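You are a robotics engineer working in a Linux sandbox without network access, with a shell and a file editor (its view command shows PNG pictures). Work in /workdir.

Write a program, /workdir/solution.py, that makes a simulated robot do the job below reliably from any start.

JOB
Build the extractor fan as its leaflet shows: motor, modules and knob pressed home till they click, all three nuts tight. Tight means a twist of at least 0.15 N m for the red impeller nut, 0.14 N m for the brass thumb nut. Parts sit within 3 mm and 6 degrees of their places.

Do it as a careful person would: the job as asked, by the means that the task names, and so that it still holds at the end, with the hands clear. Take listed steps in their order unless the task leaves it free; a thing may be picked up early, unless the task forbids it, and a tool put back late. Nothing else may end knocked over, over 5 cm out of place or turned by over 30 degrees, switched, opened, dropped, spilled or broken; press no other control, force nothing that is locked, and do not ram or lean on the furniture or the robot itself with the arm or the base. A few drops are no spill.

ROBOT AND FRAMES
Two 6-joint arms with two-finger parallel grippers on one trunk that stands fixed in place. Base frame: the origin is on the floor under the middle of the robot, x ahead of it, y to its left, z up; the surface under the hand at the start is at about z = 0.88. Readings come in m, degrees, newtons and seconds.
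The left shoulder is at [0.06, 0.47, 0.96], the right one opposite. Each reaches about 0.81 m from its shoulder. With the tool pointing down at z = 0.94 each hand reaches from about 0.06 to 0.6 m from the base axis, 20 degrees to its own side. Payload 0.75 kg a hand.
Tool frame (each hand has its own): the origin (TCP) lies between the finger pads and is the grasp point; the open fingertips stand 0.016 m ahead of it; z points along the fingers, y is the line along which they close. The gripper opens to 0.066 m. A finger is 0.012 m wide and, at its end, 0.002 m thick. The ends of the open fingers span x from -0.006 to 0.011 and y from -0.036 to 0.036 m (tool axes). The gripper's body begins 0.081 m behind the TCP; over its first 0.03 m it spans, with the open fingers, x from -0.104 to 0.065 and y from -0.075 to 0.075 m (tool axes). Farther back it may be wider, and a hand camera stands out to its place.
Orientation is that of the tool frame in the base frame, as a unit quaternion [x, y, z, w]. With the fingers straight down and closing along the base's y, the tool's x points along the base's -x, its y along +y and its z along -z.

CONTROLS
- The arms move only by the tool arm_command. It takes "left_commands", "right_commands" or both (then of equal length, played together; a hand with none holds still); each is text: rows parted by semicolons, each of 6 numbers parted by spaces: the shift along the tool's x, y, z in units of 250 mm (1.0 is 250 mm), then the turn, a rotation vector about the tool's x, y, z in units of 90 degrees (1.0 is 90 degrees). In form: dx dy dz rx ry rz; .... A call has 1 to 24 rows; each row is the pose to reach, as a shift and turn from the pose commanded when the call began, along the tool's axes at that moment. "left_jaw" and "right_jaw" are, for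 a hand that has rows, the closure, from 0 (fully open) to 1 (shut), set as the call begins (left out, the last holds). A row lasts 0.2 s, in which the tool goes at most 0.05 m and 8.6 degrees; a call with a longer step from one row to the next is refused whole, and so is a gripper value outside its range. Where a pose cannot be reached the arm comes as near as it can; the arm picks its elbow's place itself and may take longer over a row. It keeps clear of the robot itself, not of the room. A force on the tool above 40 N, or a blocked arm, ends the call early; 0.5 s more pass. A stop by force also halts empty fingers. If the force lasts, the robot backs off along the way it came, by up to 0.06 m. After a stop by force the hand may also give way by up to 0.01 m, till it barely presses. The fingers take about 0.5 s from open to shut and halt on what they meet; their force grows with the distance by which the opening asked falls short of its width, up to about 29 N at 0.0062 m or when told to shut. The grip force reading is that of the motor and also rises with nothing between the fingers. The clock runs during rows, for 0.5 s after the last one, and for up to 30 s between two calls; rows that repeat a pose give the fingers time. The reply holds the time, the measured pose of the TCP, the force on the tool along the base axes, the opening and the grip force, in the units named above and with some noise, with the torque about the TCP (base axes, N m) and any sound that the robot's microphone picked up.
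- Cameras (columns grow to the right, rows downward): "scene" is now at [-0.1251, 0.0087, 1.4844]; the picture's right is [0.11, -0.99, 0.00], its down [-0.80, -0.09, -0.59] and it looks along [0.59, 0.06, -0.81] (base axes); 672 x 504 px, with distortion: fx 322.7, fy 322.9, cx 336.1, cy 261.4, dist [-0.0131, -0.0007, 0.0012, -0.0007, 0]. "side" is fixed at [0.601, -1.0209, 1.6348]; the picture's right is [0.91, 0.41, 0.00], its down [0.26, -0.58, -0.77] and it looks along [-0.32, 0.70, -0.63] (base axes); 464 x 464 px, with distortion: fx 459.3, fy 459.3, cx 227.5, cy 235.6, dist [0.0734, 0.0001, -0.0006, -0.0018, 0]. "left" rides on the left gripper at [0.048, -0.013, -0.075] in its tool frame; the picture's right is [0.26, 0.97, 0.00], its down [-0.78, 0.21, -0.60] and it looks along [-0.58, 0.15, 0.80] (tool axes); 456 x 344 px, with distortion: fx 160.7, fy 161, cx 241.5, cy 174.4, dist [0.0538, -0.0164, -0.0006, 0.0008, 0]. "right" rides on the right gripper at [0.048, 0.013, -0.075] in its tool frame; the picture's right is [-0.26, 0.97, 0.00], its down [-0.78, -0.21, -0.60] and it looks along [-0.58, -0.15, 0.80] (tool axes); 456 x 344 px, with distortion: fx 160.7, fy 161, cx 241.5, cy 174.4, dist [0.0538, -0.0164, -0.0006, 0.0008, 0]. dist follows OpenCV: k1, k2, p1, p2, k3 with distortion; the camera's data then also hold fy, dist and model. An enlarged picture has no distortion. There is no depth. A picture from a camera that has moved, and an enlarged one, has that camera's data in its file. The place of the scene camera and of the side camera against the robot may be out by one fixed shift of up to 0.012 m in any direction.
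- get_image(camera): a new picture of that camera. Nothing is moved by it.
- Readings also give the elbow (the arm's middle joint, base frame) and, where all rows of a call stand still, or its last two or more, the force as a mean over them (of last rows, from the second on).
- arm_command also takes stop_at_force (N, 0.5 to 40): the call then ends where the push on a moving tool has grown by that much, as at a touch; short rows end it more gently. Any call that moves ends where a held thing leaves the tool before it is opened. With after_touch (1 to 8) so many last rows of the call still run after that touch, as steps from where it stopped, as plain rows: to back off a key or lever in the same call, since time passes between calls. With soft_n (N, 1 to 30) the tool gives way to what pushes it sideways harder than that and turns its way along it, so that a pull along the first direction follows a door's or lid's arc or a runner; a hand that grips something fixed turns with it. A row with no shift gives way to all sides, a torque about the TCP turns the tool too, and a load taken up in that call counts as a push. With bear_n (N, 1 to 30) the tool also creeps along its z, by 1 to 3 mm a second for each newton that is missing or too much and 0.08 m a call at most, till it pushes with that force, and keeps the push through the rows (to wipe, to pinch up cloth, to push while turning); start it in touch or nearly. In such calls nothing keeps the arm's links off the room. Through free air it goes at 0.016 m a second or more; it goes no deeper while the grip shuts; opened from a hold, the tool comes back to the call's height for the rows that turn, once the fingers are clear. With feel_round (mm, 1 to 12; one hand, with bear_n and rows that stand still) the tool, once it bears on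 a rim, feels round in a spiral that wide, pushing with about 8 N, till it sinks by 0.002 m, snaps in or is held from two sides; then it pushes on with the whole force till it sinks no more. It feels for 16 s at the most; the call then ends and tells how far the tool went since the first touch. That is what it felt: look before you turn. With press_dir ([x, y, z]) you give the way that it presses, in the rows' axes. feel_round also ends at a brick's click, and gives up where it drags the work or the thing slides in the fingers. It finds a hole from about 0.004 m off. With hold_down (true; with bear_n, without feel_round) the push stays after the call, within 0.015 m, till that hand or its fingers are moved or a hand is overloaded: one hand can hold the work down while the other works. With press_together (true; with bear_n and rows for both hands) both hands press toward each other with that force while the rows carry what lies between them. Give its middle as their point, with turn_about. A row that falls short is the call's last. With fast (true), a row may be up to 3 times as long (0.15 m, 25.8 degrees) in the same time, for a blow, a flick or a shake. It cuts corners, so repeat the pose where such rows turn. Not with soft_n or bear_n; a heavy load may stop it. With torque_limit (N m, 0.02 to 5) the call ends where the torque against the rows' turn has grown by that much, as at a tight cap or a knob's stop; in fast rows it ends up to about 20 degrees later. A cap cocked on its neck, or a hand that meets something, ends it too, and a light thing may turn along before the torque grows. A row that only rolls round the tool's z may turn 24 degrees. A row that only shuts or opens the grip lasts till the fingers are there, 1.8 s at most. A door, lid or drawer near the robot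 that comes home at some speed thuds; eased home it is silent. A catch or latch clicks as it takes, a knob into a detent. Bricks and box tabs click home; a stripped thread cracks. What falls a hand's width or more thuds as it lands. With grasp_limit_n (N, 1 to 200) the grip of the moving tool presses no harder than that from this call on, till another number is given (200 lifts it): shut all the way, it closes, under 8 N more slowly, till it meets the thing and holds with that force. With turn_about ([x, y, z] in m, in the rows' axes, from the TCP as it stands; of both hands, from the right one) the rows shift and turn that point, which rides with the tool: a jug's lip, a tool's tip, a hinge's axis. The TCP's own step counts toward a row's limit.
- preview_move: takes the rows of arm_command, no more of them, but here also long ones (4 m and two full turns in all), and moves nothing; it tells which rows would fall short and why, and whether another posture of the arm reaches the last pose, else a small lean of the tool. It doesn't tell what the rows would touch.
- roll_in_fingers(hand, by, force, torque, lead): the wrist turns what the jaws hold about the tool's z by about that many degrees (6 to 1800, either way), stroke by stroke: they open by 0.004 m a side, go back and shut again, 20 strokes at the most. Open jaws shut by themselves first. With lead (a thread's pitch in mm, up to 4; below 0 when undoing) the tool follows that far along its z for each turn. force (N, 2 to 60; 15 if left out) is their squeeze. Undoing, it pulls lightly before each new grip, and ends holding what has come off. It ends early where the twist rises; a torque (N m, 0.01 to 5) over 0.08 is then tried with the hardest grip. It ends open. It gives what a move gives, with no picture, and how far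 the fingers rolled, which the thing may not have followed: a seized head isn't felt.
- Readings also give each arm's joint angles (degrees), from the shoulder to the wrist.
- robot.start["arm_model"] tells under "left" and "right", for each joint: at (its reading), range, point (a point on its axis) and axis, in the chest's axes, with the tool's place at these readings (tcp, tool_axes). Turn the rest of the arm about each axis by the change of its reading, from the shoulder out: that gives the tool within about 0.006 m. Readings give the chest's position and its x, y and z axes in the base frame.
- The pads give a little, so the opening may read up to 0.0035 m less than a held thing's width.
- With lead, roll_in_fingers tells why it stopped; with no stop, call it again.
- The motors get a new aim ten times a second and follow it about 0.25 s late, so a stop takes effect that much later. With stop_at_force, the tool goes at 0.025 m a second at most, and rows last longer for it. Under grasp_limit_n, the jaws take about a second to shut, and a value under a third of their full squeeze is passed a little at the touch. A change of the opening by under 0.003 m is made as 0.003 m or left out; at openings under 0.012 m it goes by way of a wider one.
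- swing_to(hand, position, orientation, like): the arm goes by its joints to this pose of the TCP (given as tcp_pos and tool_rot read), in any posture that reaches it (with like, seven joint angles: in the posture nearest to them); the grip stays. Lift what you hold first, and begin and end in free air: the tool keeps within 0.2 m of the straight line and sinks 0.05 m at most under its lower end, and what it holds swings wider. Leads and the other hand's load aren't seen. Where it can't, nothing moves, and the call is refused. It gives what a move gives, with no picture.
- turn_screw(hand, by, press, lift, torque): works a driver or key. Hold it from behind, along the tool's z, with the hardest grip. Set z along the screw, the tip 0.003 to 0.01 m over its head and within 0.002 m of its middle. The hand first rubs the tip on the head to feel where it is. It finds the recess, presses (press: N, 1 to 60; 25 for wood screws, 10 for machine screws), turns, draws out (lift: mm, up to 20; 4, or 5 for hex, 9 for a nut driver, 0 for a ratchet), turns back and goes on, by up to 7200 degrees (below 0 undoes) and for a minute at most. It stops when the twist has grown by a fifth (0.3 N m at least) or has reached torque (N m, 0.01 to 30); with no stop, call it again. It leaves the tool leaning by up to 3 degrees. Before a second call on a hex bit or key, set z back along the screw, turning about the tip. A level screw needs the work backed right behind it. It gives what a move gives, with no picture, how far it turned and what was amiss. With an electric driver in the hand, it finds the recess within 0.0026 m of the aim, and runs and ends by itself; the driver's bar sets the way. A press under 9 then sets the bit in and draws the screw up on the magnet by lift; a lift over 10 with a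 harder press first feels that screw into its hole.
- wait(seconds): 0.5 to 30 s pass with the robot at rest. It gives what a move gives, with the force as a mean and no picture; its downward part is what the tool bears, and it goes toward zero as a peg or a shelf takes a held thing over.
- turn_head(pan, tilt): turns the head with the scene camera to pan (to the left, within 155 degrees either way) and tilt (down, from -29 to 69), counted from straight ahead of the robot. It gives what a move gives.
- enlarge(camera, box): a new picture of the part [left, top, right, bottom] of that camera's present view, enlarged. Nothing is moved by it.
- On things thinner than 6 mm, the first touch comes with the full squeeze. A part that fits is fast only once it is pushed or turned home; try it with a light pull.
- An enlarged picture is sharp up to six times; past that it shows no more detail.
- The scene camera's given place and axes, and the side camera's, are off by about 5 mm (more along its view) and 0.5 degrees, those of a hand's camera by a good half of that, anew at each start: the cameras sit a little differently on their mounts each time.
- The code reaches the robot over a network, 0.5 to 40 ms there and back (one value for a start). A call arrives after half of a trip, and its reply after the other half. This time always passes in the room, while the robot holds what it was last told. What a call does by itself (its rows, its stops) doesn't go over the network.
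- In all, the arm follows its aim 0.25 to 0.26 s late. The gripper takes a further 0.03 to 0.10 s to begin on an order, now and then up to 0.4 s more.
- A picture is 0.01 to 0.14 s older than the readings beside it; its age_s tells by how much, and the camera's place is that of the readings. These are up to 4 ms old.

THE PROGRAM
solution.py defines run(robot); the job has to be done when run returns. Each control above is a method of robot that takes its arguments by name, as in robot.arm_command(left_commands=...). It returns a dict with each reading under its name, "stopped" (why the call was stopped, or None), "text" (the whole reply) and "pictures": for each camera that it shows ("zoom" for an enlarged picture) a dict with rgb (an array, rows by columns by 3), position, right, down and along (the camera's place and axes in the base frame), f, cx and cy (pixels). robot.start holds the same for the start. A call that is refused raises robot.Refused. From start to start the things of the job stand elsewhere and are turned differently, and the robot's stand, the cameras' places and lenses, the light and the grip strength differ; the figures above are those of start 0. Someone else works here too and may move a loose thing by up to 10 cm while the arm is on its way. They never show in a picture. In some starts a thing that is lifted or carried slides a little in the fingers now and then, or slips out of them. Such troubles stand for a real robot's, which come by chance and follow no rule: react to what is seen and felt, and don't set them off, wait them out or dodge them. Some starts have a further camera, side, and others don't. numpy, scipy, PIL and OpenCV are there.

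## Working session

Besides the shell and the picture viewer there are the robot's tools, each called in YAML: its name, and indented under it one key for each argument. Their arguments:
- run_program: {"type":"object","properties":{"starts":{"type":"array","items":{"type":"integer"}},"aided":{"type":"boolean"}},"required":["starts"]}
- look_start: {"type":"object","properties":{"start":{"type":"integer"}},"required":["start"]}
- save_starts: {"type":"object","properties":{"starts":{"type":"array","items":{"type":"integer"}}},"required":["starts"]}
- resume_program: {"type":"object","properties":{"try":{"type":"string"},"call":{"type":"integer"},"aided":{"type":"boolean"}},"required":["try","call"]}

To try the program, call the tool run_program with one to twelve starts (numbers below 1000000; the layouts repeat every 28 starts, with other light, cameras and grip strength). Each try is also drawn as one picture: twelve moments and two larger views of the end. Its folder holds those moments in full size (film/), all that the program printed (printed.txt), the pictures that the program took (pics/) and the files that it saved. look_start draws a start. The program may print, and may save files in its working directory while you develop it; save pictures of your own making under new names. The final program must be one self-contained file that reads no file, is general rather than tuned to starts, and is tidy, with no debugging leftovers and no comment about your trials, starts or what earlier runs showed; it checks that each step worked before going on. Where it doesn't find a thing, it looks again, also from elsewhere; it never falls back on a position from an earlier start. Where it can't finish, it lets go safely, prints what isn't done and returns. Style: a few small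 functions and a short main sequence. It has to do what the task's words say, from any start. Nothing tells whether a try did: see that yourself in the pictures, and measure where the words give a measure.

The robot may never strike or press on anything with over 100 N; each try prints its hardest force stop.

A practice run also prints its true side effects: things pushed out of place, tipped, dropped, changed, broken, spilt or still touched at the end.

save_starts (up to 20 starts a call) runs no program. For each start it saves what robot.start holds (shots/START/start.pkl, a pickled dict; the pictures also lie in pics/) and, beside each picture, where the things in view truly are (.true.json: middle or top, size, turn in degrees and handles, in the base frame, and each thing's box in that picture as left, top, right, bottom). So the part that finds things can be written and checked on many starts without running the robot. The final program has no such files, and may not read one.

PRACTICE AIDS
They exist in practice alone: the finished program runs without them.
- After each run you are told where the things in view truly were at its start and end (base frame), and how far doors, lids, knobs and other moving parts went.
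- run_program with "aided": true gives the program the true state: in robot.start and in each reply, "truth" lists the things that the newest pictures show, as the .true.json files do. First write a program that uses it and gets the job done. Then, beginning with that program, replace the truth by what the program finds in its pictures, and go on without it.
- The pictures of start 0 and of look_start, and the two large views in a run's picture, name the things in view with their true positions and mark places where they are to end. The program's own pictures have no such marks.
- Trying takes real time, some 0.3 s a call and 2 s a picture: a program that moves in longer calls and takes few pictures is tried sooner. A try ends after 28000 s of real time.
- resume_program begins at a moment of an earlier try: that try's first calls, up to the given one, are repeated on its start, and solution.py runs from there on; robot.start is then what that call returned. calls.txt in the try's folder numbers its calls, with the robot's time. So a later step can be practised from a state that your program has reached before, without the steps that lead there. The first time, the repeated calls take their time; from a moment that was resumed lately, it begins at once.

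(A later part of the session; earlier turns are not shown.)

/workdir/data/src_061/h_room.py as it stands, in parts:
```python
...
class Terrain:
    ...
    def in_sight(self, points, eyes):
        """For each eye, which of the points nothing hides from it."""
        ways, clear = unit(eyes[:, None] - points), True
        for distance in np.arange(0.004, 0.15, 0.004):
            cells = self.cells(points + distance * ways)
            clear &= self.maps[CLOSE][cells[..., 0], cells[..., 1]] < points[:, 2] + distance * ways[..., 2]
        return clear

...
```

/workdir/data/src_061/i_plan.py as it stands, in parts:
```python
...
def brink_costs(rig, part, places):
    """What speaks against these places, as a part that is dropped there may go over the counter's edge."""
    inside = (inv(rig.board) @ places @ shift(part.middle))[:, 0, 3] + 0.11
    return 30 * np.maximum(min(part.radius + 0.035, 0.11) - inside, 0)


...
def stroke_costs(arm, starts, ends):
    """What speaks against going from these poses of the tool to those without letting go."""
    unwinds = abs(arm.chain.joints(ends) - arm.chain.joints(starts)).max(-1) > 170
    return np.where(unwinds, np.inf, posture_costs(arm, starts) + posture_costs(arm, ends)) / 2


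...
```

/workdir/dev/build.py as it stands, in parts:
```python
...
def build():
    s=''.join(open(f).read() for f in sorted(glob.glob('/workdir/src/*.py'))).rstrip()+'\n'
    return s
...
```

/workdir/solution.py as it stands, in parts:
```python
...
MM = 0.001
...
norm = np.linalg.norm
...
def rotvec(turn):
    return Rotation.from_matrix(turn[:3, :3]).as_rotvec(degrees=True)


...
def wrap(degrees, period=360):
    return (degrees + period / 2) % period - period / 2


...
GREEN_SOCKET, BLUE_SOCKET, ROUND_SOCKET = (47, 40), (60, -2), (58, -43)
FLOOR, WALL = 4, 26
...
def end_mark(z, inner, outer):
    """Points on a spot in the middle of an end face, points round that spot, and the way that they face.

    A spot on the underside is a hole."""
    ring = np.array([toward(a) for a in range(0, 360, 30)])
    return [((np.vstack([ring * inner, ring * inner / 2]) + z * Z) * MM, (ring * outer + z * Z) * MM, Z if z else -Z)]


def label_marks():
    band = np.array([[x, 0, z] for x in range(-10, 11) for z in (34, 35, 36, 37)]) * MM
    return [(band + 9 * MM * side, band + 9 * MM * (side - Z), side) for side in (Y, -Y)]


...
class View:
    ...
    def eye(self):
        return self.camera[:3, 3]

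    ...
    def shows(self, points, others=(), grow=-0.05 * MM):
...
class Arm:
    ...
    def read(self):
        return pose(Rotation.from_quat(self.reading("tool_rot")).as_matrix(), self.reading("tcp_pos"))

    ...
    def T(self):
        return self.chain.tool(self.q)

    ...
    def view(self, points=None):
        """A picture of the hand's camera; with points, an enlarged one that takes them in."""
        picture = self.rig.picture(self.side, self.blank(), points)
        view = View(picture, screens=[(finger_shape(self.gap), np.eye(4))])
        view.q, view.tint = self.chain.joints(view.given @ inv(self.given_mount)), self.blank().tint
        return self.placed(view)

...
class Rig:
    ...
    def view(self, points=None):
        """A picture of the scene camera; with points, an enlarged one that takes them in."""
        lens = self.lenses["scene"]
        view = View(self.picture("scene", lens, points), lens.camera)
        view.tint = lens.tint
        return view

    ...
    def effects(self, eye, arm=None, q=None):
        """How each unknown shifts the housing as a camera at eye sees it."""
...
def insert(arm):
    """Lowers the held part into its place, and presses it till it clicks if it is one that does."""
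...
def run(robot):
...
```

```bash
cd /workdir && ls && wc -l src/*.py && sed -n 1,40p src/a_geom.py && grep -n "wrap(" -r src dev | head && awk 'length>130 {print FILENAME": "FNR": "length}' src/*.py && cat dev/build.py
```

```text
data
dev
mont.py
pics
runs
shots
solution.py
src
start0
    77 src/a_geom.py
   154 src/b_shape.py
   259 src/c_parts.py
   220 src/d_view.py
    68 src/e_kin.py
   164 src/f_arm.py
   112 src/g_rig.py
   157 src/h_room.py
   245 src/i_plan.py
   323 src/j_find.py
   259 src/k_hands.py
   130 src/l_nuts.py
   153 src/m_job.py
  2321 total
from contextlib import suppress
from copy import copy
from functools import cache
from itertools import compress

import cv2
import numpy as np
from scipy import ndimage
from scipy.spatial.transform import Rotation

MM = 0.001
X, Y, Z = np.eye(3)
inv = np.linalg.inv
norm = np.linalg.norm


# ---------------------------------------------------------------- poses

def pose(turn=None, at=(0, 0, 0)):
    T = np.eye(4)
    T[:3, :3] = np.eye(3) if turn is None else turn
    T[:3, 3] = at
    return T


def shift(by):
    return pose(at=by)


def rot(vector):
    """Rotation matrix of a rotation vector in degrees."""
    return cv2.Rodrigues(np.radians(np.asarray(vector, float)))[0]


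def rotvec(turn):
    return Rotation.from_matrix(turn[:3, :3]).as_rotvec(degrees=True)


def turn_about(point, vector):
    turn = rot(vector)
src/f_arm.py:76:        path[:, 5] = np.unwrap([at[5], *path[:, 5]], period=360)[1:].clip(-171, 171)
src/a_geom.py:60:def wrap(degrees, period=360):
dev/fan.py:60:def wrap(degrees, period=360):
dev/fan.py:854:        path[:, 5] = np.unwrap([at[5], *path[:, 5]], period=360)[1:].clip(-171, 171)
src/c_parts.py: 175: 132
src/c_parts.py: 249: 131
src/c_parts.py: 251: 132
src/h_room.py: 136: 132
src/i_plan.py: 114: 134
src/i_plan.py: 136: 134
src/i_plan.py: 239: 131
src/j_find.py: 289: 132
import glob,sys
def build():
    s=''.join(open(f).read() for f in sorted(glob.glob('/workdir/src/*.py'))).rstrip()+'\n'
    return s
def load():
    import types,os
    path='/workdir/dev/fan.py'; s=build()
    if not os.path.exists(path) or open(path).read()!=s: open(path,'w').write(s)
if __name__=='__main__': load()
```

```bash
cd /workdir && cp -r src data/src_064 && sed -n 40,80p src/a_geom.py && cat src/m_job.py src/l_nuts.py
```

```text
    turn = rot(vector)
    return pose(turn, point - turn @ point)


def apply(T, points):
    return points @ T[:3, :3].T + T[:3, 3]


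def unit(v):
    return v / (norm(v, axis=-1, keepdims=True) + 1e-12)


def heading(v):
    return np.degrees(np.arctan2(v[1], v[0]))


def toward(degrees):
    return np.array([np.cos(np.radians(degrees)), np.sin(np.radians(degrees)), 0.0])


def wrap(degrees, period=360):
    return (degrees + period / 2) % period - period / 2


def angle(a, b):
    return np.degrees(np.arctan2(norm(np.cross(a, b)), a @ b))


def swing(a, b):
    """The smallest rotation vector that takes direction a to direction b."""
    return unit(np.cross(a, b)) * angle(a, b)


def between(A, B, share):
    turn = rot(rotvec(B[:3, :3] @ A[:3, :3].T) * share) @ A[:3, :3]
    return pose(turn, A[:3, 3] + (B[:3, 3] - A[:3, 3]) * share)


# ---------------------------------------------------------------- the job

MISHAPS = (Trouble, ValueError)  # a fit or a choice with nothing to go by ends in a ValueError


def get_ready(rig):
    """Finds the board and the housing, calibrates both arms and finds the parts."""
    for arm in rig.arms:
        if rig.board is None:
            arm.follow([folded(arm)])
    park(rig)
    find_board(rig)
    find_housing(rig)
    for arm in rig.arms:
        if not arm.calibrated:
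            calibrate(arm)
    park(rig)
    find_board(rig)
    survey(rig)
    seek(rig, rig.parts)


def shift_part(arm, part, grip, tool, place):
    pick(arm, part, grip, tool)
    set_down(arm, place)


def secure(rig):
    """Takes what might roll off the board away from its edge."""
    survey(rig)
    for part in rig.parts:
        if part.T is not None and may_roll_off(rig, part, part.T):
            inspect(rig, part)
            move = plan_move(rig, part, part.centre, 0.04)
            if move:
                shift_part(*move)


def make_way(rig, part):
    """Moves a neighbour aside, drags the part and slides the housing, as far as the part or its place is hard to reach."""
    aside = None if part.mounted else plan_aside(rig, part)
    if aside:
        shift_part(*aside)
    for _ in range(3):
        move = None if part.mounted else plan_drag(rig, part)
        if move is None:
            break
        drag(*move)
        survey(rig)
        track_down(rig, part)
    for _ in range(5):
        move = plan_slide(rig, part)
        if move is None:
            break
        arm, grip, goal, in_way = move
        aside = next(filter(None, (plan_move(rig, other, goal[:3, 3], 0.125 + other.radius) for other in in_way)), None)
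        if aside:
            shift_part(*aside)
        else:
            slide(arm, grip, goal)


def fetch(rig, part):
    """Gets a part into a hand that can put it home, if need be by way of stopovers. Gives that arm."""
    for _ in range(5):
        move = plan(rig, part)
        if move is None:
            break
        arm, grip, tool, stopover = move
        pick(arm, part, grip, tool)
        if stopover is None:
            return arm
        set_down(arm, stopover)
    raise Trouble(f"there is no way to bring the {part.name} home")


def mount(rig, part):
    """Finds a part and brings it home, from wherever it is."""
    track_down(rig, part)
    if part.mounted and not part.fixing:
        return
    make_way(rig, part)
    arm = approach(rig, part, part.grips[:1]) if part.mounted else fetch(rig, part)
    if part.fixing == "thread":
        if arm.held:
            start_thread(arm)
        return screw(arm, part)
    insert(arm)
    if not part.fixing:
        inspect(rig, part)
    if not (part.mounted or rig.clicks > rig.clicks_due):
        raise Trouble(f"the {part.name} does not go home")


def build_on(rig, part):
    """Adds a part to the fan, once all that came before it sits fast."""
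    if not (part.fixing == "click" and rig.clicks > rig.clicks_due):
        survey(rig)
        if part.name != "red nut":
            reseat(rig)
        mount(rig, part)
    part.T, part.mounted, part.done = rig.housing.T @ part.home, True, True
    if part is rig.cover:
        rig.close_housing()


def let_go(arm):
    """Frees the hand: what it holds is left where it has clicked in, or else set down on the board."""
    rig, part = arm.rig, arm.held
    if part and arm.gap < arm.grip.width / 4:
        part.T, arm.held = None, None
    elif part and rig.clicks > rig.clicks_due:
        release(arm, arm.grip)
        part.mounted = True
    elif part:
        part.T, terrain = arm.T @ arm.load, Terrain(rig)
        places = stopovers(rig, part, terrain)
        cost = grip_costs(arm, part, arm.grip, places, terrain)[0] + 5 * norm(places[:, :2, 3] - part.T[:2, 3], axis=1)
        set_down(arm, places[cost.argmin()] if np.isfinite(cost).any() else arm.taken_from)
    else:
        arm.stay(3, arm.gap + 7 * MM)


def persist(rig, step, *arguments, tries=10):
    """Does a step; after each mishap it frees the hands and starts that step anew."""
    for left in reversed(range(tries)):
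        try:
            return step(rig, *arguments)
        except MISHAPS as trouble:
            print(f"{trouble}; trying again" if left else trouble)
            for arm in rig.arms:
                for k in range(4):
                    with suppress(*MISHAPS):
                        if arm.held or k == 0:
                            let_go(arm)
            if not left or any(arm.held for arm in rig.arms):
                raise


def run(robot):
    rig = Rig(robot)
    try:
        persist(rig, get_ready, tries=3)
        with suppress(*MISHAPS):
            persist(rig, secure, tries=3)
        for part in rig.parts:
            persist(rig, build_on, part)
        persist(rig, reseat, tries=2)
        print("The fan is built.")
    except MISHAPS:
        print("Not done:", ", ".join(part.name for part in rig.parts if not part.done) or "a part has come loose")
    with suppress(*MISHAPS):
        persist(rig, park, tries=3)
# ---------------------------------------------------------------- nuts

STROKE = 150  # the wrist rolls this far either way
LIGHT_GRIP, FULL_GRIP = 9, 200
THREAD = 7 * MM


def roll(arm, degrees, step=22, about=np.eye(4), **options):
    """Turns the tool about the z of a frame that rides with it; tells whether it got there."""
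    count = int(abs(degrees) / step) + 1
    aims = [arm.aim @ about @ pose(rot(Z * degrees * (k + 1) / count)) @ inv(about) for k in range(count)]
    return all(arm.command(aims[k:k + 24], **options) for k in range(0, count, 24))


def centre_over(arm, point):
    """Puts the tool upright on a point, without rolling it."""
    for _ in range(6):
        goal = pose(rot(swing(arm.T[:3, 2], -Z)) @ arm.T[:3, :3], point)
        if arm.miss(goal, Grip.DEPTH * MM * Z, 0.4) < 0.9:
            break
        arm.line(goal, learn=0.4)


def look_at_nut(arm, nut):
    """Finds how high on its thread the nut is."""
    rig = arm.rig
    rig.doubt_housing(4, 2)
    home = look_at_housing(arm) @ nut.home
    nut.T = shift((nut.T - home)[2, 3] * Z) @ home
    view = arm.view(nut.centre + (nut.corners - nut.centre) * 1.6)
    fit = register([view], nut.shape, nut.T, leeway(0.3, np.array([0.5, 0.5, 2])), others=rig.others(nut))
    if fit.score < 0.35:
        raise Trouble(f"the {nut.name} is not on its thread")
    nut.T = fit.T
    return (nut.T - home)[2, 3]


def regrip(arm, nut):
    """Lets go of the nut, rolls the wrist back and grips again. Gives the nut's height on its thread."""
    grip, sightings = nut.grips[0], []
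    if arm.gap < grip.width - 4.5 * MM:
        raise Trouble(f"the {nut.name} has slipped out of the fingers")
    arm.stay(3, grip.ajar + 3 * MM)
    centre_over(arm, apply(nut.T, grip.point) + Grip.DEPTH * MM * Z)
    for wrist in (180 - STROKE, -STROKE):  # from opposite sides, so that the camera's error cancels
        roll(arm, wrist - arm.q[5])
        height = look_at_nut(arm, nut)
        sightings.append(nut.T)
    nut.T = between(*sightings, 0.5)
    centre_over(arm, apply(nut.T, grip.point) + Grip.DEPTH * MM * Z)
    arm.stay(6, 0, grasp_limit_n=FULL_GRIP)
    return height


def start_thread(arm):
    """Sets the held nut on the tip of its thread and turns it gently about its own axis, till it has sunk on."""
    nut = arm.held
    for _ in range(6):
        tool = hover(arm)
        arm.line(shift((THREAD - 2 * MM) * Z) @ tool, 0.05)
        arm.stay(2, 0, grasp_limit_n=LIGHT_GRIP)
        for _ in range(2):
            arm.bear(2)
        roll(arm, max(arm.q[5] - STROKE, -120), 8, arm.load, torque_limit=0.1)
        slid = max(THREAD - height_above(arm, tool), 0)
        arm.grip = arm.grip.at(shift(-slid * Z) @ arm.grip.T)
        if height_above(arm, place_seen(arm) @ arm.grip.T) < THREAD + 3 * MM:
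            nut.T, nut.mounted, arm.held = shift(THREAD * Z) @ tool @ arm.load, True, None
            return
        arm.stay(2, 0, grasp_limit_n=FULL_GRIP)
        arm.line(shift((nut.depth + 12 * MM) * Z) @ tool)
        arm.rig.doubt_housing(1.5, 3)
    raise Trouble(f"the {nut.name} does not catch its thread")


def press_by_nut(arm):
    """Lifts the loose motor a little by the nut in the fingers, and presses it home anew."""
    tool = arm.T
    arm.stay(2, 0, grasp_limit_n=FULL_GRIP)
    arm.line(shift(4 * MM * Z) @ tool, 0.1)
    arm.line(tool, 0.1)
    press(arm, arm.rig.clicks_due)
    arm.line(arm.T)


def tighten(arm, nut):
    """Twists the nut on in small steps; tells whether it got tight."""
    regrip(arm, nut)
    arm.bear(8)
    twists, tight = [], False
    while arm.q[5] < STROKE and arm.gap > nut.grips[0].width - 3 * MM and not tight:
        roll(arm, 8, 2.1)
        twists.append(arm.reading("moment")[2])
        tight = twists[-1] > 0.42 or sum(twist > 0.22 for twist in twists[-8:]) >= 3
    arm.line(arm.T)
    return tight


def screw(arm, nut):
    """Runs a nut down its thread, stroke by stroke, and tightens it."""
    rig, stops, on_motor = arm.rig, 0, nut.name == "red nut"
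    for _ in range(18):
        near = regrip(arm, nut) < 2 * MM
        if on_motor and rig.clicks < rig.clicks_due:
            press_by_nut(arm)
            continue
        axis = shift(X * (inv(arm.T) @ nut.T)[0, 3])
        arm.bear(2 if on_motor else 4)
        stops = 0 if roll(arm, 2 * STROKE, 8, axis, torque_limit=0.09) else stops + 1
        arm.line(arm.T)
        if stops > (not near) and tighten(arm, nut):
            arm.stay(3, nut.grips[0].opening)
            if look_at_nut(arm, nut) < 3 * MM:
                return release(arm, nut.grips[0])
    raise Trouble(f"the {nut.name} does not get tight")


def reseat(rig):
    """If something was heard to pop out, presses on what is mounted till it has clicked in again."""
    for part in rig.mounted[::-1]:
        with suppress(Trouble):
            if rig.clicks < rig.clicks_due and part.name == "red nut":
                screw(approach(rig, part, part.grips[:1]), part)
            elif rig.clicks < rig.clicks_due and part.fixing == "click":
                grips = [grip for a in (0, 90) for grip in leaning((0, 0, part.top / MM + 8), a, part.straddle / MM)]
                press_on_top(approach(rig, part, grips), part, rig.clicks_due)
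    if rig.clicks < rig.clicks_due:
        raise Trouble("something has popped out and does not click in again")
```

```bash
cd /workdir && for p in c_parts:175 c_parts:249 c_parts:251 h_room:136 i_plan:114 i_plan:136 i_plan:239 j_find:289; do f=${p%%:*}; n=${p##*:}; echo "== $p"; sed -n "$((n-1)),$((n+1))p" src/$f.py; done; cat src/k_hands.py
```

```text
== c_parts:175
        off = inv(housing.T @ self.home) @ self.aligned(T, housing.T @ self.home)
        return norm(off[:2, 3]) < 4 * MM and norm(rotvec(off)) < 9 and off[2, 3] < 3.5 * MM + self.depth * (self.fixing == "thread")

== c_parts:249
        Part("red nut", "red", cap_shape(12.05, 14.8), nut_grips(24, 14.8), (*SEAT, 56), 9, "thread", marks=end_mark(0, 2.4, 8)),
        Part("humidity module", "green", humidity, side_grips([18, 28], 33, 23, 10, 43), (*GREEN_SOCKET, FLOOR), 7, "click", 2, 43,
             marks=label_marks()),
== c_parts:251
             marks=label_marks()),
        Part("capacitor", "yellow", capacitor_shape(), side_grips([20], 33, 23, 10, 42), (*ROUND_SOCKET, FLOOR), 7, "click", top=42,
             marks=end_mark(42, 5, 8)),
== h_room:136
        joints = arm.chain.joints(poses)
        spreads = [rig.effects(T[:3, 3], arm, q) @ rig.doubt / np.repeat([[0.15], [0.6 * MM]], 3, 0) for T, q in zip(poses, joints)]
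        worth = [np.linalg.slogdet(s @ s.T + np.eye(6))[1] for s in spreads] - abs(joints - arm.q).max(1) / 80
== i_plan:114
        for k, (arm, grip) in enumerate(holds):
            turning = 30 < abs(grip.lean) < (60 if part.T[2, 2] < 0.5 else 36) or (120 < abs(grip.lean) < 150 and part.T[2, 2] < -0.7)
            if first[k] < first.min() + 2.5 or last[k] < last.min() + 3 or turning:
== i_plan:136
    hemmed_in = np.isinf(total[np.isfinite(first[cheap])]).sum(0) / max(np.isfinite(first[cheap]).sum(), 1)
    total += np.where(apart > least, 5 * apart, np.inf) + 4 * (places[:, 2, 2] < 0.5) + 5 * hemmed_in + brink_costs(rig, part, places)
    if not np.isfinite(total.min(initial=np.inf)):
== i_plan:239
    room = room_costs(Terrain(rig), rig.housing.T @ grips, rig.housing.grips[0])
    total = np.array([cost[:, None] + room + stroke_costs(arm, rig.housing.T @ grips, goals[:, None] @ grips) for arm in rig.arms])
    if not total.min(initial=np.inf) < staying:
== j_find:289
                    locate(rig, arm.view, [view], part)
            doubt[terrain.in_sight(points, view.eye[None])[0] & view.shows(points) & (norm(points - view.eye, axis=1) < 0.3)] *= 0.1
        doubt[chosen] *= 0.3
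# ---------------------------------------------------------------- picking and placing

def look_at(arm, part):
    """Refines the pose of a part in front of the hand's camera, unless another one hides it."""
    rig, others = arm.rig, arm.rig.others(part)
    if arm.blank().shows(apply(part.T, part.coarse), others).mean() < 0.35:
        return
    view = arm.view(part.centre + (part.corners - part.centre) * (1 + 0.008 / part.radius))
    fit = register([view], part.shape, part.T, leeway(3, np.array([3, 3, 1.5])), others=others)
    if fit.score < 0.36 or colour_match(rig, view, part, fit.T, others) < 0.015:
        raise Trouble(f"the {part.name} is not where it was")
    part.T = fit.T
    if check_ends(view, part, others):
        raise Trouble(f"the {part.name} lies the other way round")


def look_in_hand(arm):
    """Refines the pose of the held part in the fingers. Gives the view."""
    part = arm.held
    others = arm.rig.others(part)
    view = arm.view(part.centre + (part.corners - part.centre) * (1 + 0.006 / part.radius))
    pads = apply(view.tool, Grip.DEPTH * MM * Z)
    snug, loose = (register([view], part.shape, view.tool @ arm.load, leeway(*np.array(spread), view.tool), pads, others)
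                   for spread in (([0.3, 0.6, 0.3], [1, 0.7, 0.7]), ([3, 7, 3], [2.5, 1, 3])))
    fit = loose if loose.score > snug.score + 0.04 else snug
    if fit.score < 0.35:
        raise Trouble(f"the {part.name} is not in the fingers as it was")
    arm.grip = arm.grip.at(inv(fit.T) @ view.tool)
    return view


def look_at_housing(arm, *closer):
    """The pose of the housing as the hand's camera sees it."""
    housing = arm.rig.sight_housing([arm.view(arm.rig.housing.corners), *closer], arm)
    if housing is None:
        raise Trouble("the housing is not where it was")
    return housing


def take_hold(arm, part, grip, tool):
    """Goes to a part, looks at it from near by and grips it."""
    rig, planned = arm.rig, tool @ inv(grip.T)
    park(rig, arm)
    terrain = Terrain(rig) if part is rig.housing else Terrain(rig, part)
    roomy = terrain.admits(np.array([tool, tool @ BACK]), grip.opening, CLOSE).all()
    travel(arm, tool @ BACK, gap=grip.opening if roomy else grip.ajar)
    for back in (14 * MM, 0):
        if part is not rig.housing:
            look_at(arm, part)
        tool = part.aligned(look_at_housing(arm) if part is rig.housing else part.T, planned) @ grip.T
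        if not arm.settle(tool @ shift(-back * Z), -6 * MM * tool[:3, 2], 6 if back else 1.6):
            rig.mishaps.append(tool)
            arm.line(arm.T @ BACK)
            raise Trouble(f"the hand can't get to the {part.name} that way")
    arm.stay(5, 0, grasp_limit_n=200)
    if abs(arm.gap - grip.width) > 4.5 * MM or arm.gap < grip.width / 4:
        rig.mishaps.append(tool)
        raise Trouble(f"the fingers missed the {part.name}")


def pick(arm, part, grip, tool):
    take_hold(arm, part, grip, tool)
    before = part.T if part.name == "impeller" else part.aligned(part.T, tool @ inv(grip.T))
    arm.held, arm.grip, arm.taken_from = part, grip.at(inv(before) @ arm.T), before
    arm.line(shift(15 * MM * Z) @ arm.T)
    arm.line(arm.chain.reaching(shift(20 * MM * Z) @ arm.T), 0.6)
    look_in_hand(arm)


def tool_for(arm, T, rise=0.015):
    """The best pose of the tool that puts the held part at T."""
    part, now = arm.held, arm.T @ arm.load
    if norm((now - T)[:2, 3]) < 8 * MM and angle(now[:3, 2], T[:3, 2]) < 20:
        return part.aligned(T, now) @ arm.grip.T
    terrain = Terrain(arm.rig)
    for allowance in (0, 2 * MM, 5 * MM):
        cost, tools = grip_costs(arm, part, arm.grip, shift(allowance * Z) @ T[None], terrain, rise - allowance)
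        if np.isfinite(cost[0]):
            return part.aligned(T, tools[0] @ arm.load) @ arm.grip.T
    raise Trouble(f"there is no room to put the {part.name} down")


def release(arm, grip):
    """Opens the fingers and draws them back."""
    arm.line(arm.T)
    if arm.held:
        arm.held.T, arm.held = arm.T @ arm.load, None
    arm.stay(3, grip.ajar)
    arm.line(arm.T @ BACK)


def set_down(arm, T):
    part, tool = arm.held, tool_for(arm, T)
    travel(arm, shift(15 * MM * Z) @ tool)
    with suppress(Trouble):
        look_in_hand(arm)
    tool = part.aligned(T, tool @ arm.load) @ arm.grip.T
    arm.line(shift(4 * MM * Z) @ tool)
    arm.line(shift(-2 * MM * Z) @ tool, 0.1)
    release(arm, arm.grip)
    look_at(arm, part)


def drag(arm, part, turn, way):
    """Draws a part over the counter, with the shut fingertips hooked over its far edge."""
    park(arm.rig, arm)
    travel(arm, tip_on(part.behind(way), turn) @ BACK, gap=0)
    look_at(arm, part)
    tool = tip_on(part.behind(way), turn)
    arm.line(shift(10 * MM * Z) @ tool, 0.15, learn=0.5)
    arm.line(shift(-3 * MM * Z) @ tool, 0.1)
    for _ in range(3):
        if (arm.T - tool)[2, 3] > -2 * MM:
            arm.bear(4)
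    arm.follow([arm.chain.joints(shift(way * share - 6 * MM * Z) @ tool) for share in np.linspace(0.05, 1, 12)], 0.1)
    arm.line(shift(way + 10 * MM * Z) @ tool)
    part.T = shift(way) @ part.T


def slide(arm, grip, goal):
    """Slides the housing over the board."""
    rig = arm.rig
    start = rig.housing.T
    take_hold(arm, rig.housing, grip, start @ grip.T)
    start = rig.housing.T
    hold = inv(start) @ arm.T
    arm.follow([arm.chain.joints(between(start, goal, share) @ hold) for share in np.linspace(0, 1, 30)], 0.25)
    reached = arm.T @ inv(hold)
    rig.move_housing(pose(rot(Z * heading(reached[:3, 0])), [*reached[:2, 3], BOARD]))
    rig.doubt_housing(4, 5)
    release(arm, grip)
    look_at_housing(arm)


# ---------------------------------------------------------------- fitting parts

def place_seen(arm):
    """The place of the held part in the housing, as the arm reckons."""
    rig, part = arm.rig, arm.held
    close = look_in_hand(arm)
    if part.name != "cover":
        return look_at_housing(arm, close) @ part.home
    held = arm.T @ arm.load
    view = rig.view(np.vstack([rig.housing.corners, apply(held, part.shape.corners)]))
    view.screens = [(finger_shape(arm.gap), arm.T)]
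    housing = rig.sight_housing([view], least=0.35)
    fit = register([view], part.shape, held, leeway(np.array([0.3, 0.3, 1]), np.array([2, 2, 0.5])))
    if housing is None or fit.score < 0.35:
        raise Trouble("the head's camera does not show the cover over the housing")
    return held @ inv(fit.T) @ housing @ part.home


def hover(arm):
    """Brings the held part to just above its place. Gives the tool's pose with the part home."""
    rig, part = arm.rig, arm.held
    tool = tool_for(arm, rig.housing.T @ part.home, part.depth + 8 * MM)
    if norm((arm.T @ arm.load - tool @ arm.load)[:2, 3]) > 10 * MM:
        travel(arm, arm.chain.reaching(shift((part.depth + 22 * MM) * Z) @ tool))
    for above, within in ((12 * MM, 3), (5 * MM, 1.3)):
        tool = part.aligned(place_seen(arm), tool @ arm.load) @ arm.grip.T
        if arm.chain.margin(tool) < -5:
            raise Trouble(f"the {part.name} does not reach its place in this grip")
        arm.settle(shift((part.depth + above) * Z) @ tool, 6 * MM * Z, within, arm.load[:3, 3], 0.3)
    return tool


def height_above(arm, tool):
    """How far the held part is above where it would be with the tool in that pose."""
    return (arm.T @ arm.load - tool @ arm.load)[2, 3]


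def dip_in(arm, tool, attempt):
    """Tilts the held part so that an edge catches at the mouth of its place, and glides it up to that catch."""
    part = arm.held
    tilt = -10 if part.name in ("impeller", "knob") else 10
    mouth = shift(part.depth * Z) @ tool @ arm.load
    ways = np.array([mouth[:3, :3] @ toward(corner) for corner in (55, 125, 235, 305)])
    tools = np.array([shift(-1.5 * MM * way) @ turn_about(mouth[:3, 3], tilt * np.cross(Z, way)) @ mouth @ arm.grip.T
                      for way in ways])
    outward = ways @ unit(mouth[:3, 3] - arm.chain.shoulder)
    cost = posture_costs(arm, tools, 5 * MM) + room_costs(Terrain(arm.rig), tools, arm.grip) + 3 * outward
    if not np.isfinite(cost).any():
        return tool
    k = np.argsort(cost)[attempt % np.isfinite(cost).sum()]
    arm.settle(shift(5 * MM * Z) @ tools[k], 5 * MM * Z, 0.9, arm.load[:3, 3], 0.2)
    arm.line(shift(-1.5 * MM * Z) @ tools[k], 0.06)
    arm.glide((arm.T @ arm.load)[:3, 3], 5 * MM * ways[k])
    arm.line(shift((1.5 * ways[k] - 5 * Z) * MM) @ arm.T, 0.05)
    return shift([*(arm.T @ arm.load - mouth)[:2, 3], 0]) @ shift(ways[k] * MM) @ tool


def press(arm, clicks, forces=(11, 16, 20, 23, 26, 30)):
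    """Leans down harder and harder till so many clicks have been heard."""
    for force in forces:
        if arm.rig.clicks < clicks:
            arm.bear(force)


def enter(arm, clicks):
    """Gets the held part into the mouth of its place. Gives the tool's pose with the part home."""
    rig, part = arm.rig, arm.held
    for attempt in range(12):
        tool = hover(arm)
        if attempt % 2 and part.radius < 0.06:
            tool = dip_in(arm, tool, attempt // 2)
        arm.line(shift((part.depth - 3.5 * MM) * Z) @ tool, 0.07)
        rig.doubt_housing(1.5, 3)
        if part.fixing:
            press(arm, clicks, (11, 16, 20))
            if rig.clicks >= clicks or height_above(arm, place_seen(arm) @ arm.grip.T) < part.depth - 3 * MM:
                return tool
        elif height_above(arm, tool) < part.depth - 0.7 * MM:
            arm.line(shift((part.depth - 7 * MM) * Z) @ tool, 0.07)
            if height_above(arm, tool) < part.depth - 3 * MM:
                return tool
        arm.line(shift(12 * MM * Z) @ arm.T)
    raise Trouble(f"the {part.name} does not go in")


def approach(rig, part, grips):
    """Brings a hand up to a part that sits in the housing, ready for the best of some grips. Gives its arm."""
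    terrain = Terrain(rig, part)
    ways = [(*grip_costs(arm, part, grip, part.T[None], terrain), arm, grip) for arm in rig.arms for grip in grips]
    cost, tools, arm, grip = min(ways, key=lambda way: way[0][0])
    if not np.isfinite(cost[0]):
        raise Trouble(f"the {part.name} is out of reach")
    park(rig, arm)
    travel(arm, tools[0] @ BACK, gap=grip.ajar)
    return arm


def press_on_top(arm, part, clicks):
    """Pushes a part down with the fingertips, which stand above it."""
    top = part.top + max(part.T[2, 3] - (arm.rig.housing.T @ part.home)[2, 3], 0)
    tool = tip_on(apply(look_at_housing(arm) @ part.home, top * Z), arm.T[:3, :3])
    arm.line(shift(14 * MM * Z) @ tool)
    arm.stay(4, part.straddle)
    arm.settle(shift(5 * MM * Z) @ tool, 5 * MM * Z, 1.5)
    arm.line(shift(-2 * MM * Z) @ tool, 0.1)
    press(arm, clicks)
    arm.line(shift(16 * MM * Z) @ tool)


def insert(arm):
    """Lowers the held part into its place, and presses it till it clicks if it is one that does."""
    rig, part = arm.rig, arm.held
    clicks = rig.clicks_due + (part.fixing == "click")
    tool = enter(arm, clicks)
    if part.fixing:
        press(arm, clicks)
    else:
        arm.line(shift(-MM * Z) @ tool, 0.08)
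        arm.bear(5)
    release(arm, arm.grip)
    for _ in range(2):
        if part.fixing and rig.clicks < clicks:
            press_on_top(arm, part, clicks)
```

```bash
cd /workdir && cat > /tmp/tidy.py <<'EOF'
def sub(name,a,b):
    p=f'/workdir/src/{name}.py'; s=open(p).read(); assert s.count(a)==1,(name,a,s.count(a)); open(p,'w').write(s.replace(a,b))
sub('a_geom','''def wrap(degrees, period=360):
    return (degrees + period / 2) % period - period / 2


''','')
sub('a_geom','from contextlib import suppress\n','''"""Builds the extractor fan.

Models of the housing and the parts are fitted to the cameras' pictures, which also calibrate the arms. The parts are
then fetched and put home in the leaflet's order. Each step is checked by sight, by its click or by the twist on the
wrist, and begun anew after a mishap. The main sequence, run(), stands at the end.
"""
from contextlib import suppress
''')
sub('c_parts','''        return norm(off[:2, 3]) < 4 * MM and norm(rotvec(off)) < 9 and off[2, 3] < 3.5 * MM + self.depth * (self.fixing == "thread")
''','''        highest = 3.5 * MM + self.depth * (self.fixing == "thread")
        return norm(off[:2, 3]) < 4 * MM and norm(rotvec(off)) < 9 and off[2, 3] < highest
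''')
sub('c_parts','''(*GREEN_SOCKET, FLOOR), 7, "click", 2, 43,
             marks=label_marks()),''','''(*GREEN_SOCKET, FLOOR),
             7, "click", 2, 43, marks=label_marks()),''')
sub('c_parts','''(*ROUND_SOCKET, FLOOR), 7, "click", top=42,
             marks=end_mark(42, 5, 8)),''','''(*ROUND_SOCKET, FLOOR),
             7, "click", top=42, marks=end_mark(42, 5, 8)),''')
sub('h_room','''        spreads = [rig.effects(T[:3, 3], arm, q) @ rig.doubt / np.repeat([[0.15], [0.6 * MM]], 3, 0) for T, q in zip(poses, joints)]
''','''        noise = np.repeat([[0.15], [0.6 * MM]], 3, 0)
        spreads = [rig.effects(T[:3, 3], arm, q) @ rig.doubt / noise for T, q in zip(poses, joints)]
''')
sub('i_plan','''            turning = 30 < abs(grip.lean) < (60 if part.T[2, 2] < 0.5 else 36) or (120 < abs(grip.lean) < 150 and part.T[2, 2] < -0.7)
''','''            lean, upness = abs(grip.lean), part.T[2, 2]
            turning = 30 < lean < (60 if upness < 0.5 else 36) or (120 < lean < 150 and upness < -0.7)
''')
sub('i_plan','''    total += np.where(apart > least, 5 * apart, np.inf) + 4 * (places[:, 2, 2] < 0.5) + 5 * hemmed_in + brink_costs(rig, part, places)
''','''    total += np.where(apart > least, 5 * apart, np.inf) + 4 * (places[:, 2, 2] < 0.5) + 5 * hemmed_in
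    total += brink_costs(rig, part, places)
''')
sub('i_plan','''    total = np.array([cost[:, None] + room + stroke_costs(arm, rig.housing.T @ grips, goals[:, None] @ grips) for arm in rig.arms])
''','''    total = np.array([cost[:, None] + room + stroke_costs(arm, rig.housing.T @ grips, goals[:, None] @ grips)
                      for arm in rig.arms])
''')
sub('j_find','''            doubt[terrain.in_sight(points, view.eye[None])[0] & view.shows(points) & (norm(points - view.eye, axis=1) < 0.3)] *= 0.1
''','''            close_by = norm(points - view.eye, axis=1) < 0.3
            doubt[terrain.in_sight(points, view.eye[None])[0] & view.shows(points) & close_by] *= 0.1
''')
EOF
python /tmp/tidy.py; sed -n 125,145p src/h_room.py; echo ----; sed -n 100,125p src/i_plan.py; echo ----; sed -n 268,296p src/j_find.py; python -c "import sys;sys.path.insert(0,'dev');import build;open('solution.py','w').write(build.build())"; python -m pyflakes solution.py 2>&1 | head; python -c "import solution"; wc solution.py; cp solution.py data/solution_067.py
```

```text
    return poses[arm.chain.margin(poses) > 4]


def calibrate(arm):
    """Learns the camera's place from the fingers, and the joints' offsets from a few views of the housing."""
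    rig, sightings = arm.rig, 0
    poses = vantages(arm, apply(rig.housing.T, 0.02 * Z), (0.12, 0.16, 0.2))
    poses = poses[poses[:, 2, 3] > BOARD + 0.125]
    park(rig, arm)
    for k in range(4):
        joints = arm.chain.joints(poses)
        noise = np.repeat([[0.15], [0.6 * MM]], 3, 0)
        spreads = [rig.effects(T[:3, 3], arm, q) @ rig.doubt / noise for T, q in zip(poses, joints)]
        worth = [np.linalg.slogdet(s @ s.T + np.eye(6))[1] for s in spreads] - abs(joints - arm.q).max(1) / 80
        travel(arm, poses[np.argmax(worth)], gap=WIDEST)
        if k == 0:
            find_mount(arm)
            take_tint(rig, arm.blank(), arm.view())
        sightings += rig.sight_housing([arm.view(rig.housing.corners)], arm) is not None
    if sightings < 3:
        raise Trouble(f"the {arm.side} camera does not show the housing")
----


def plan(rig, part, effort=1):
    """The first move of the cheapest way to bring a part home, if any: arm, grip, the tool's pose, and a stopover or None."""
    terrain = Terrain(rig, part)
    holds, first, tools = holds_now(rig, part, terrain)
    last = home_costs(rig, part, holds, rig.housing.T[None])[:, 0]
    if not np.isfinite(first.min() + last.min()):
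        return None
    onward = last
    if (first + last).min() > first.min() + last.min() + 4:
        places = stopovers(rig, part, terrain, effort)
        table = np.full((len(holds), len(places)), np.inf)
        for k, (arm, grip) in enumerate(holds):
            lean, upness = abs(grip.lean), part.T[2, 2]
            turning = 30 < lean < (60 if upness < 0.5 else 36) or (120 < lean < 150 and upness < -0.7)
            if first[k] < first.min() + 2.5 or last[k] < last.min() + 3 or turning:
                table[k] = grip_costs(arm, part, grip, places, terrain)[0]
        detour = 2 + 2 * norm(places[:, :2, 3] - part.T[:2, 3], axis=1) + brink_costs(rig, part, places)
        for _ in range(3):
            via = table + (table + onward[:, None]).min(0) + detour
            onward = np.minimum(last, via.min(1, initial=np.inf))
    k = (first + onward).argmin()
    if not np.isfinite(first[k] + onward[k]):
        return plan(rig, part, 5) if effort == 1 else None
    return *holds[k], tools[k], places[via[k].argmin()] if onward[k] < last[k] else None
----
    travel(*best[1:], gap=WIDEST)
    return best[1]


def seek(rig, parts):
    """Looks for parts with the hands' cameras, first where the head's camera can't see."""
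    terrain = Terrain(rig)
    points = apply(rig.board, SPOTS[7:-38:6, 10:-30:6] + 12 * MM * Z).reshape(-1, 3)
    points = points[terrain.in_sight(points, 9 * Z[None])[0]]
    doubt = np.where(terrain.in_sight(points, rig.lenses["scene"].eye[None])[0], 0.15, 1)
    near = norm(points[:, None] - points, axis=2) < 0.07
    for _ in range(8):
        if all(part.T is not None for part in parts):
            return
        chosen = near[(near @ doubt).argmax()]
        with suppress(Trouble):
            arm = look_from_above(rig, terrain, points[chosen & (doubt > 0.9 * doubt[chosen].mean())], (0.13, 0.18))
            view = arm.view()
            for part in parts:
                if part.T is None:
                    locate(rig, arm.view, [view], part)
            close_by = norm(points - view.eye, axis=1) < 0.3
            doubt[terrain.in_sight(points, view.eye[None])[0] & view.shows(points) & close_by] *= 0.1
        doubt[chosen] *= 0.3


def inspect(rig, part):
    """Makes sure from above how a part lies, and whether it sits in its place."""
    distances = np.array([0.07, 0.1, 0.14]) + part.radius
python3.13: No module named pyflakes
  2329  14555 110033 solution.py
```

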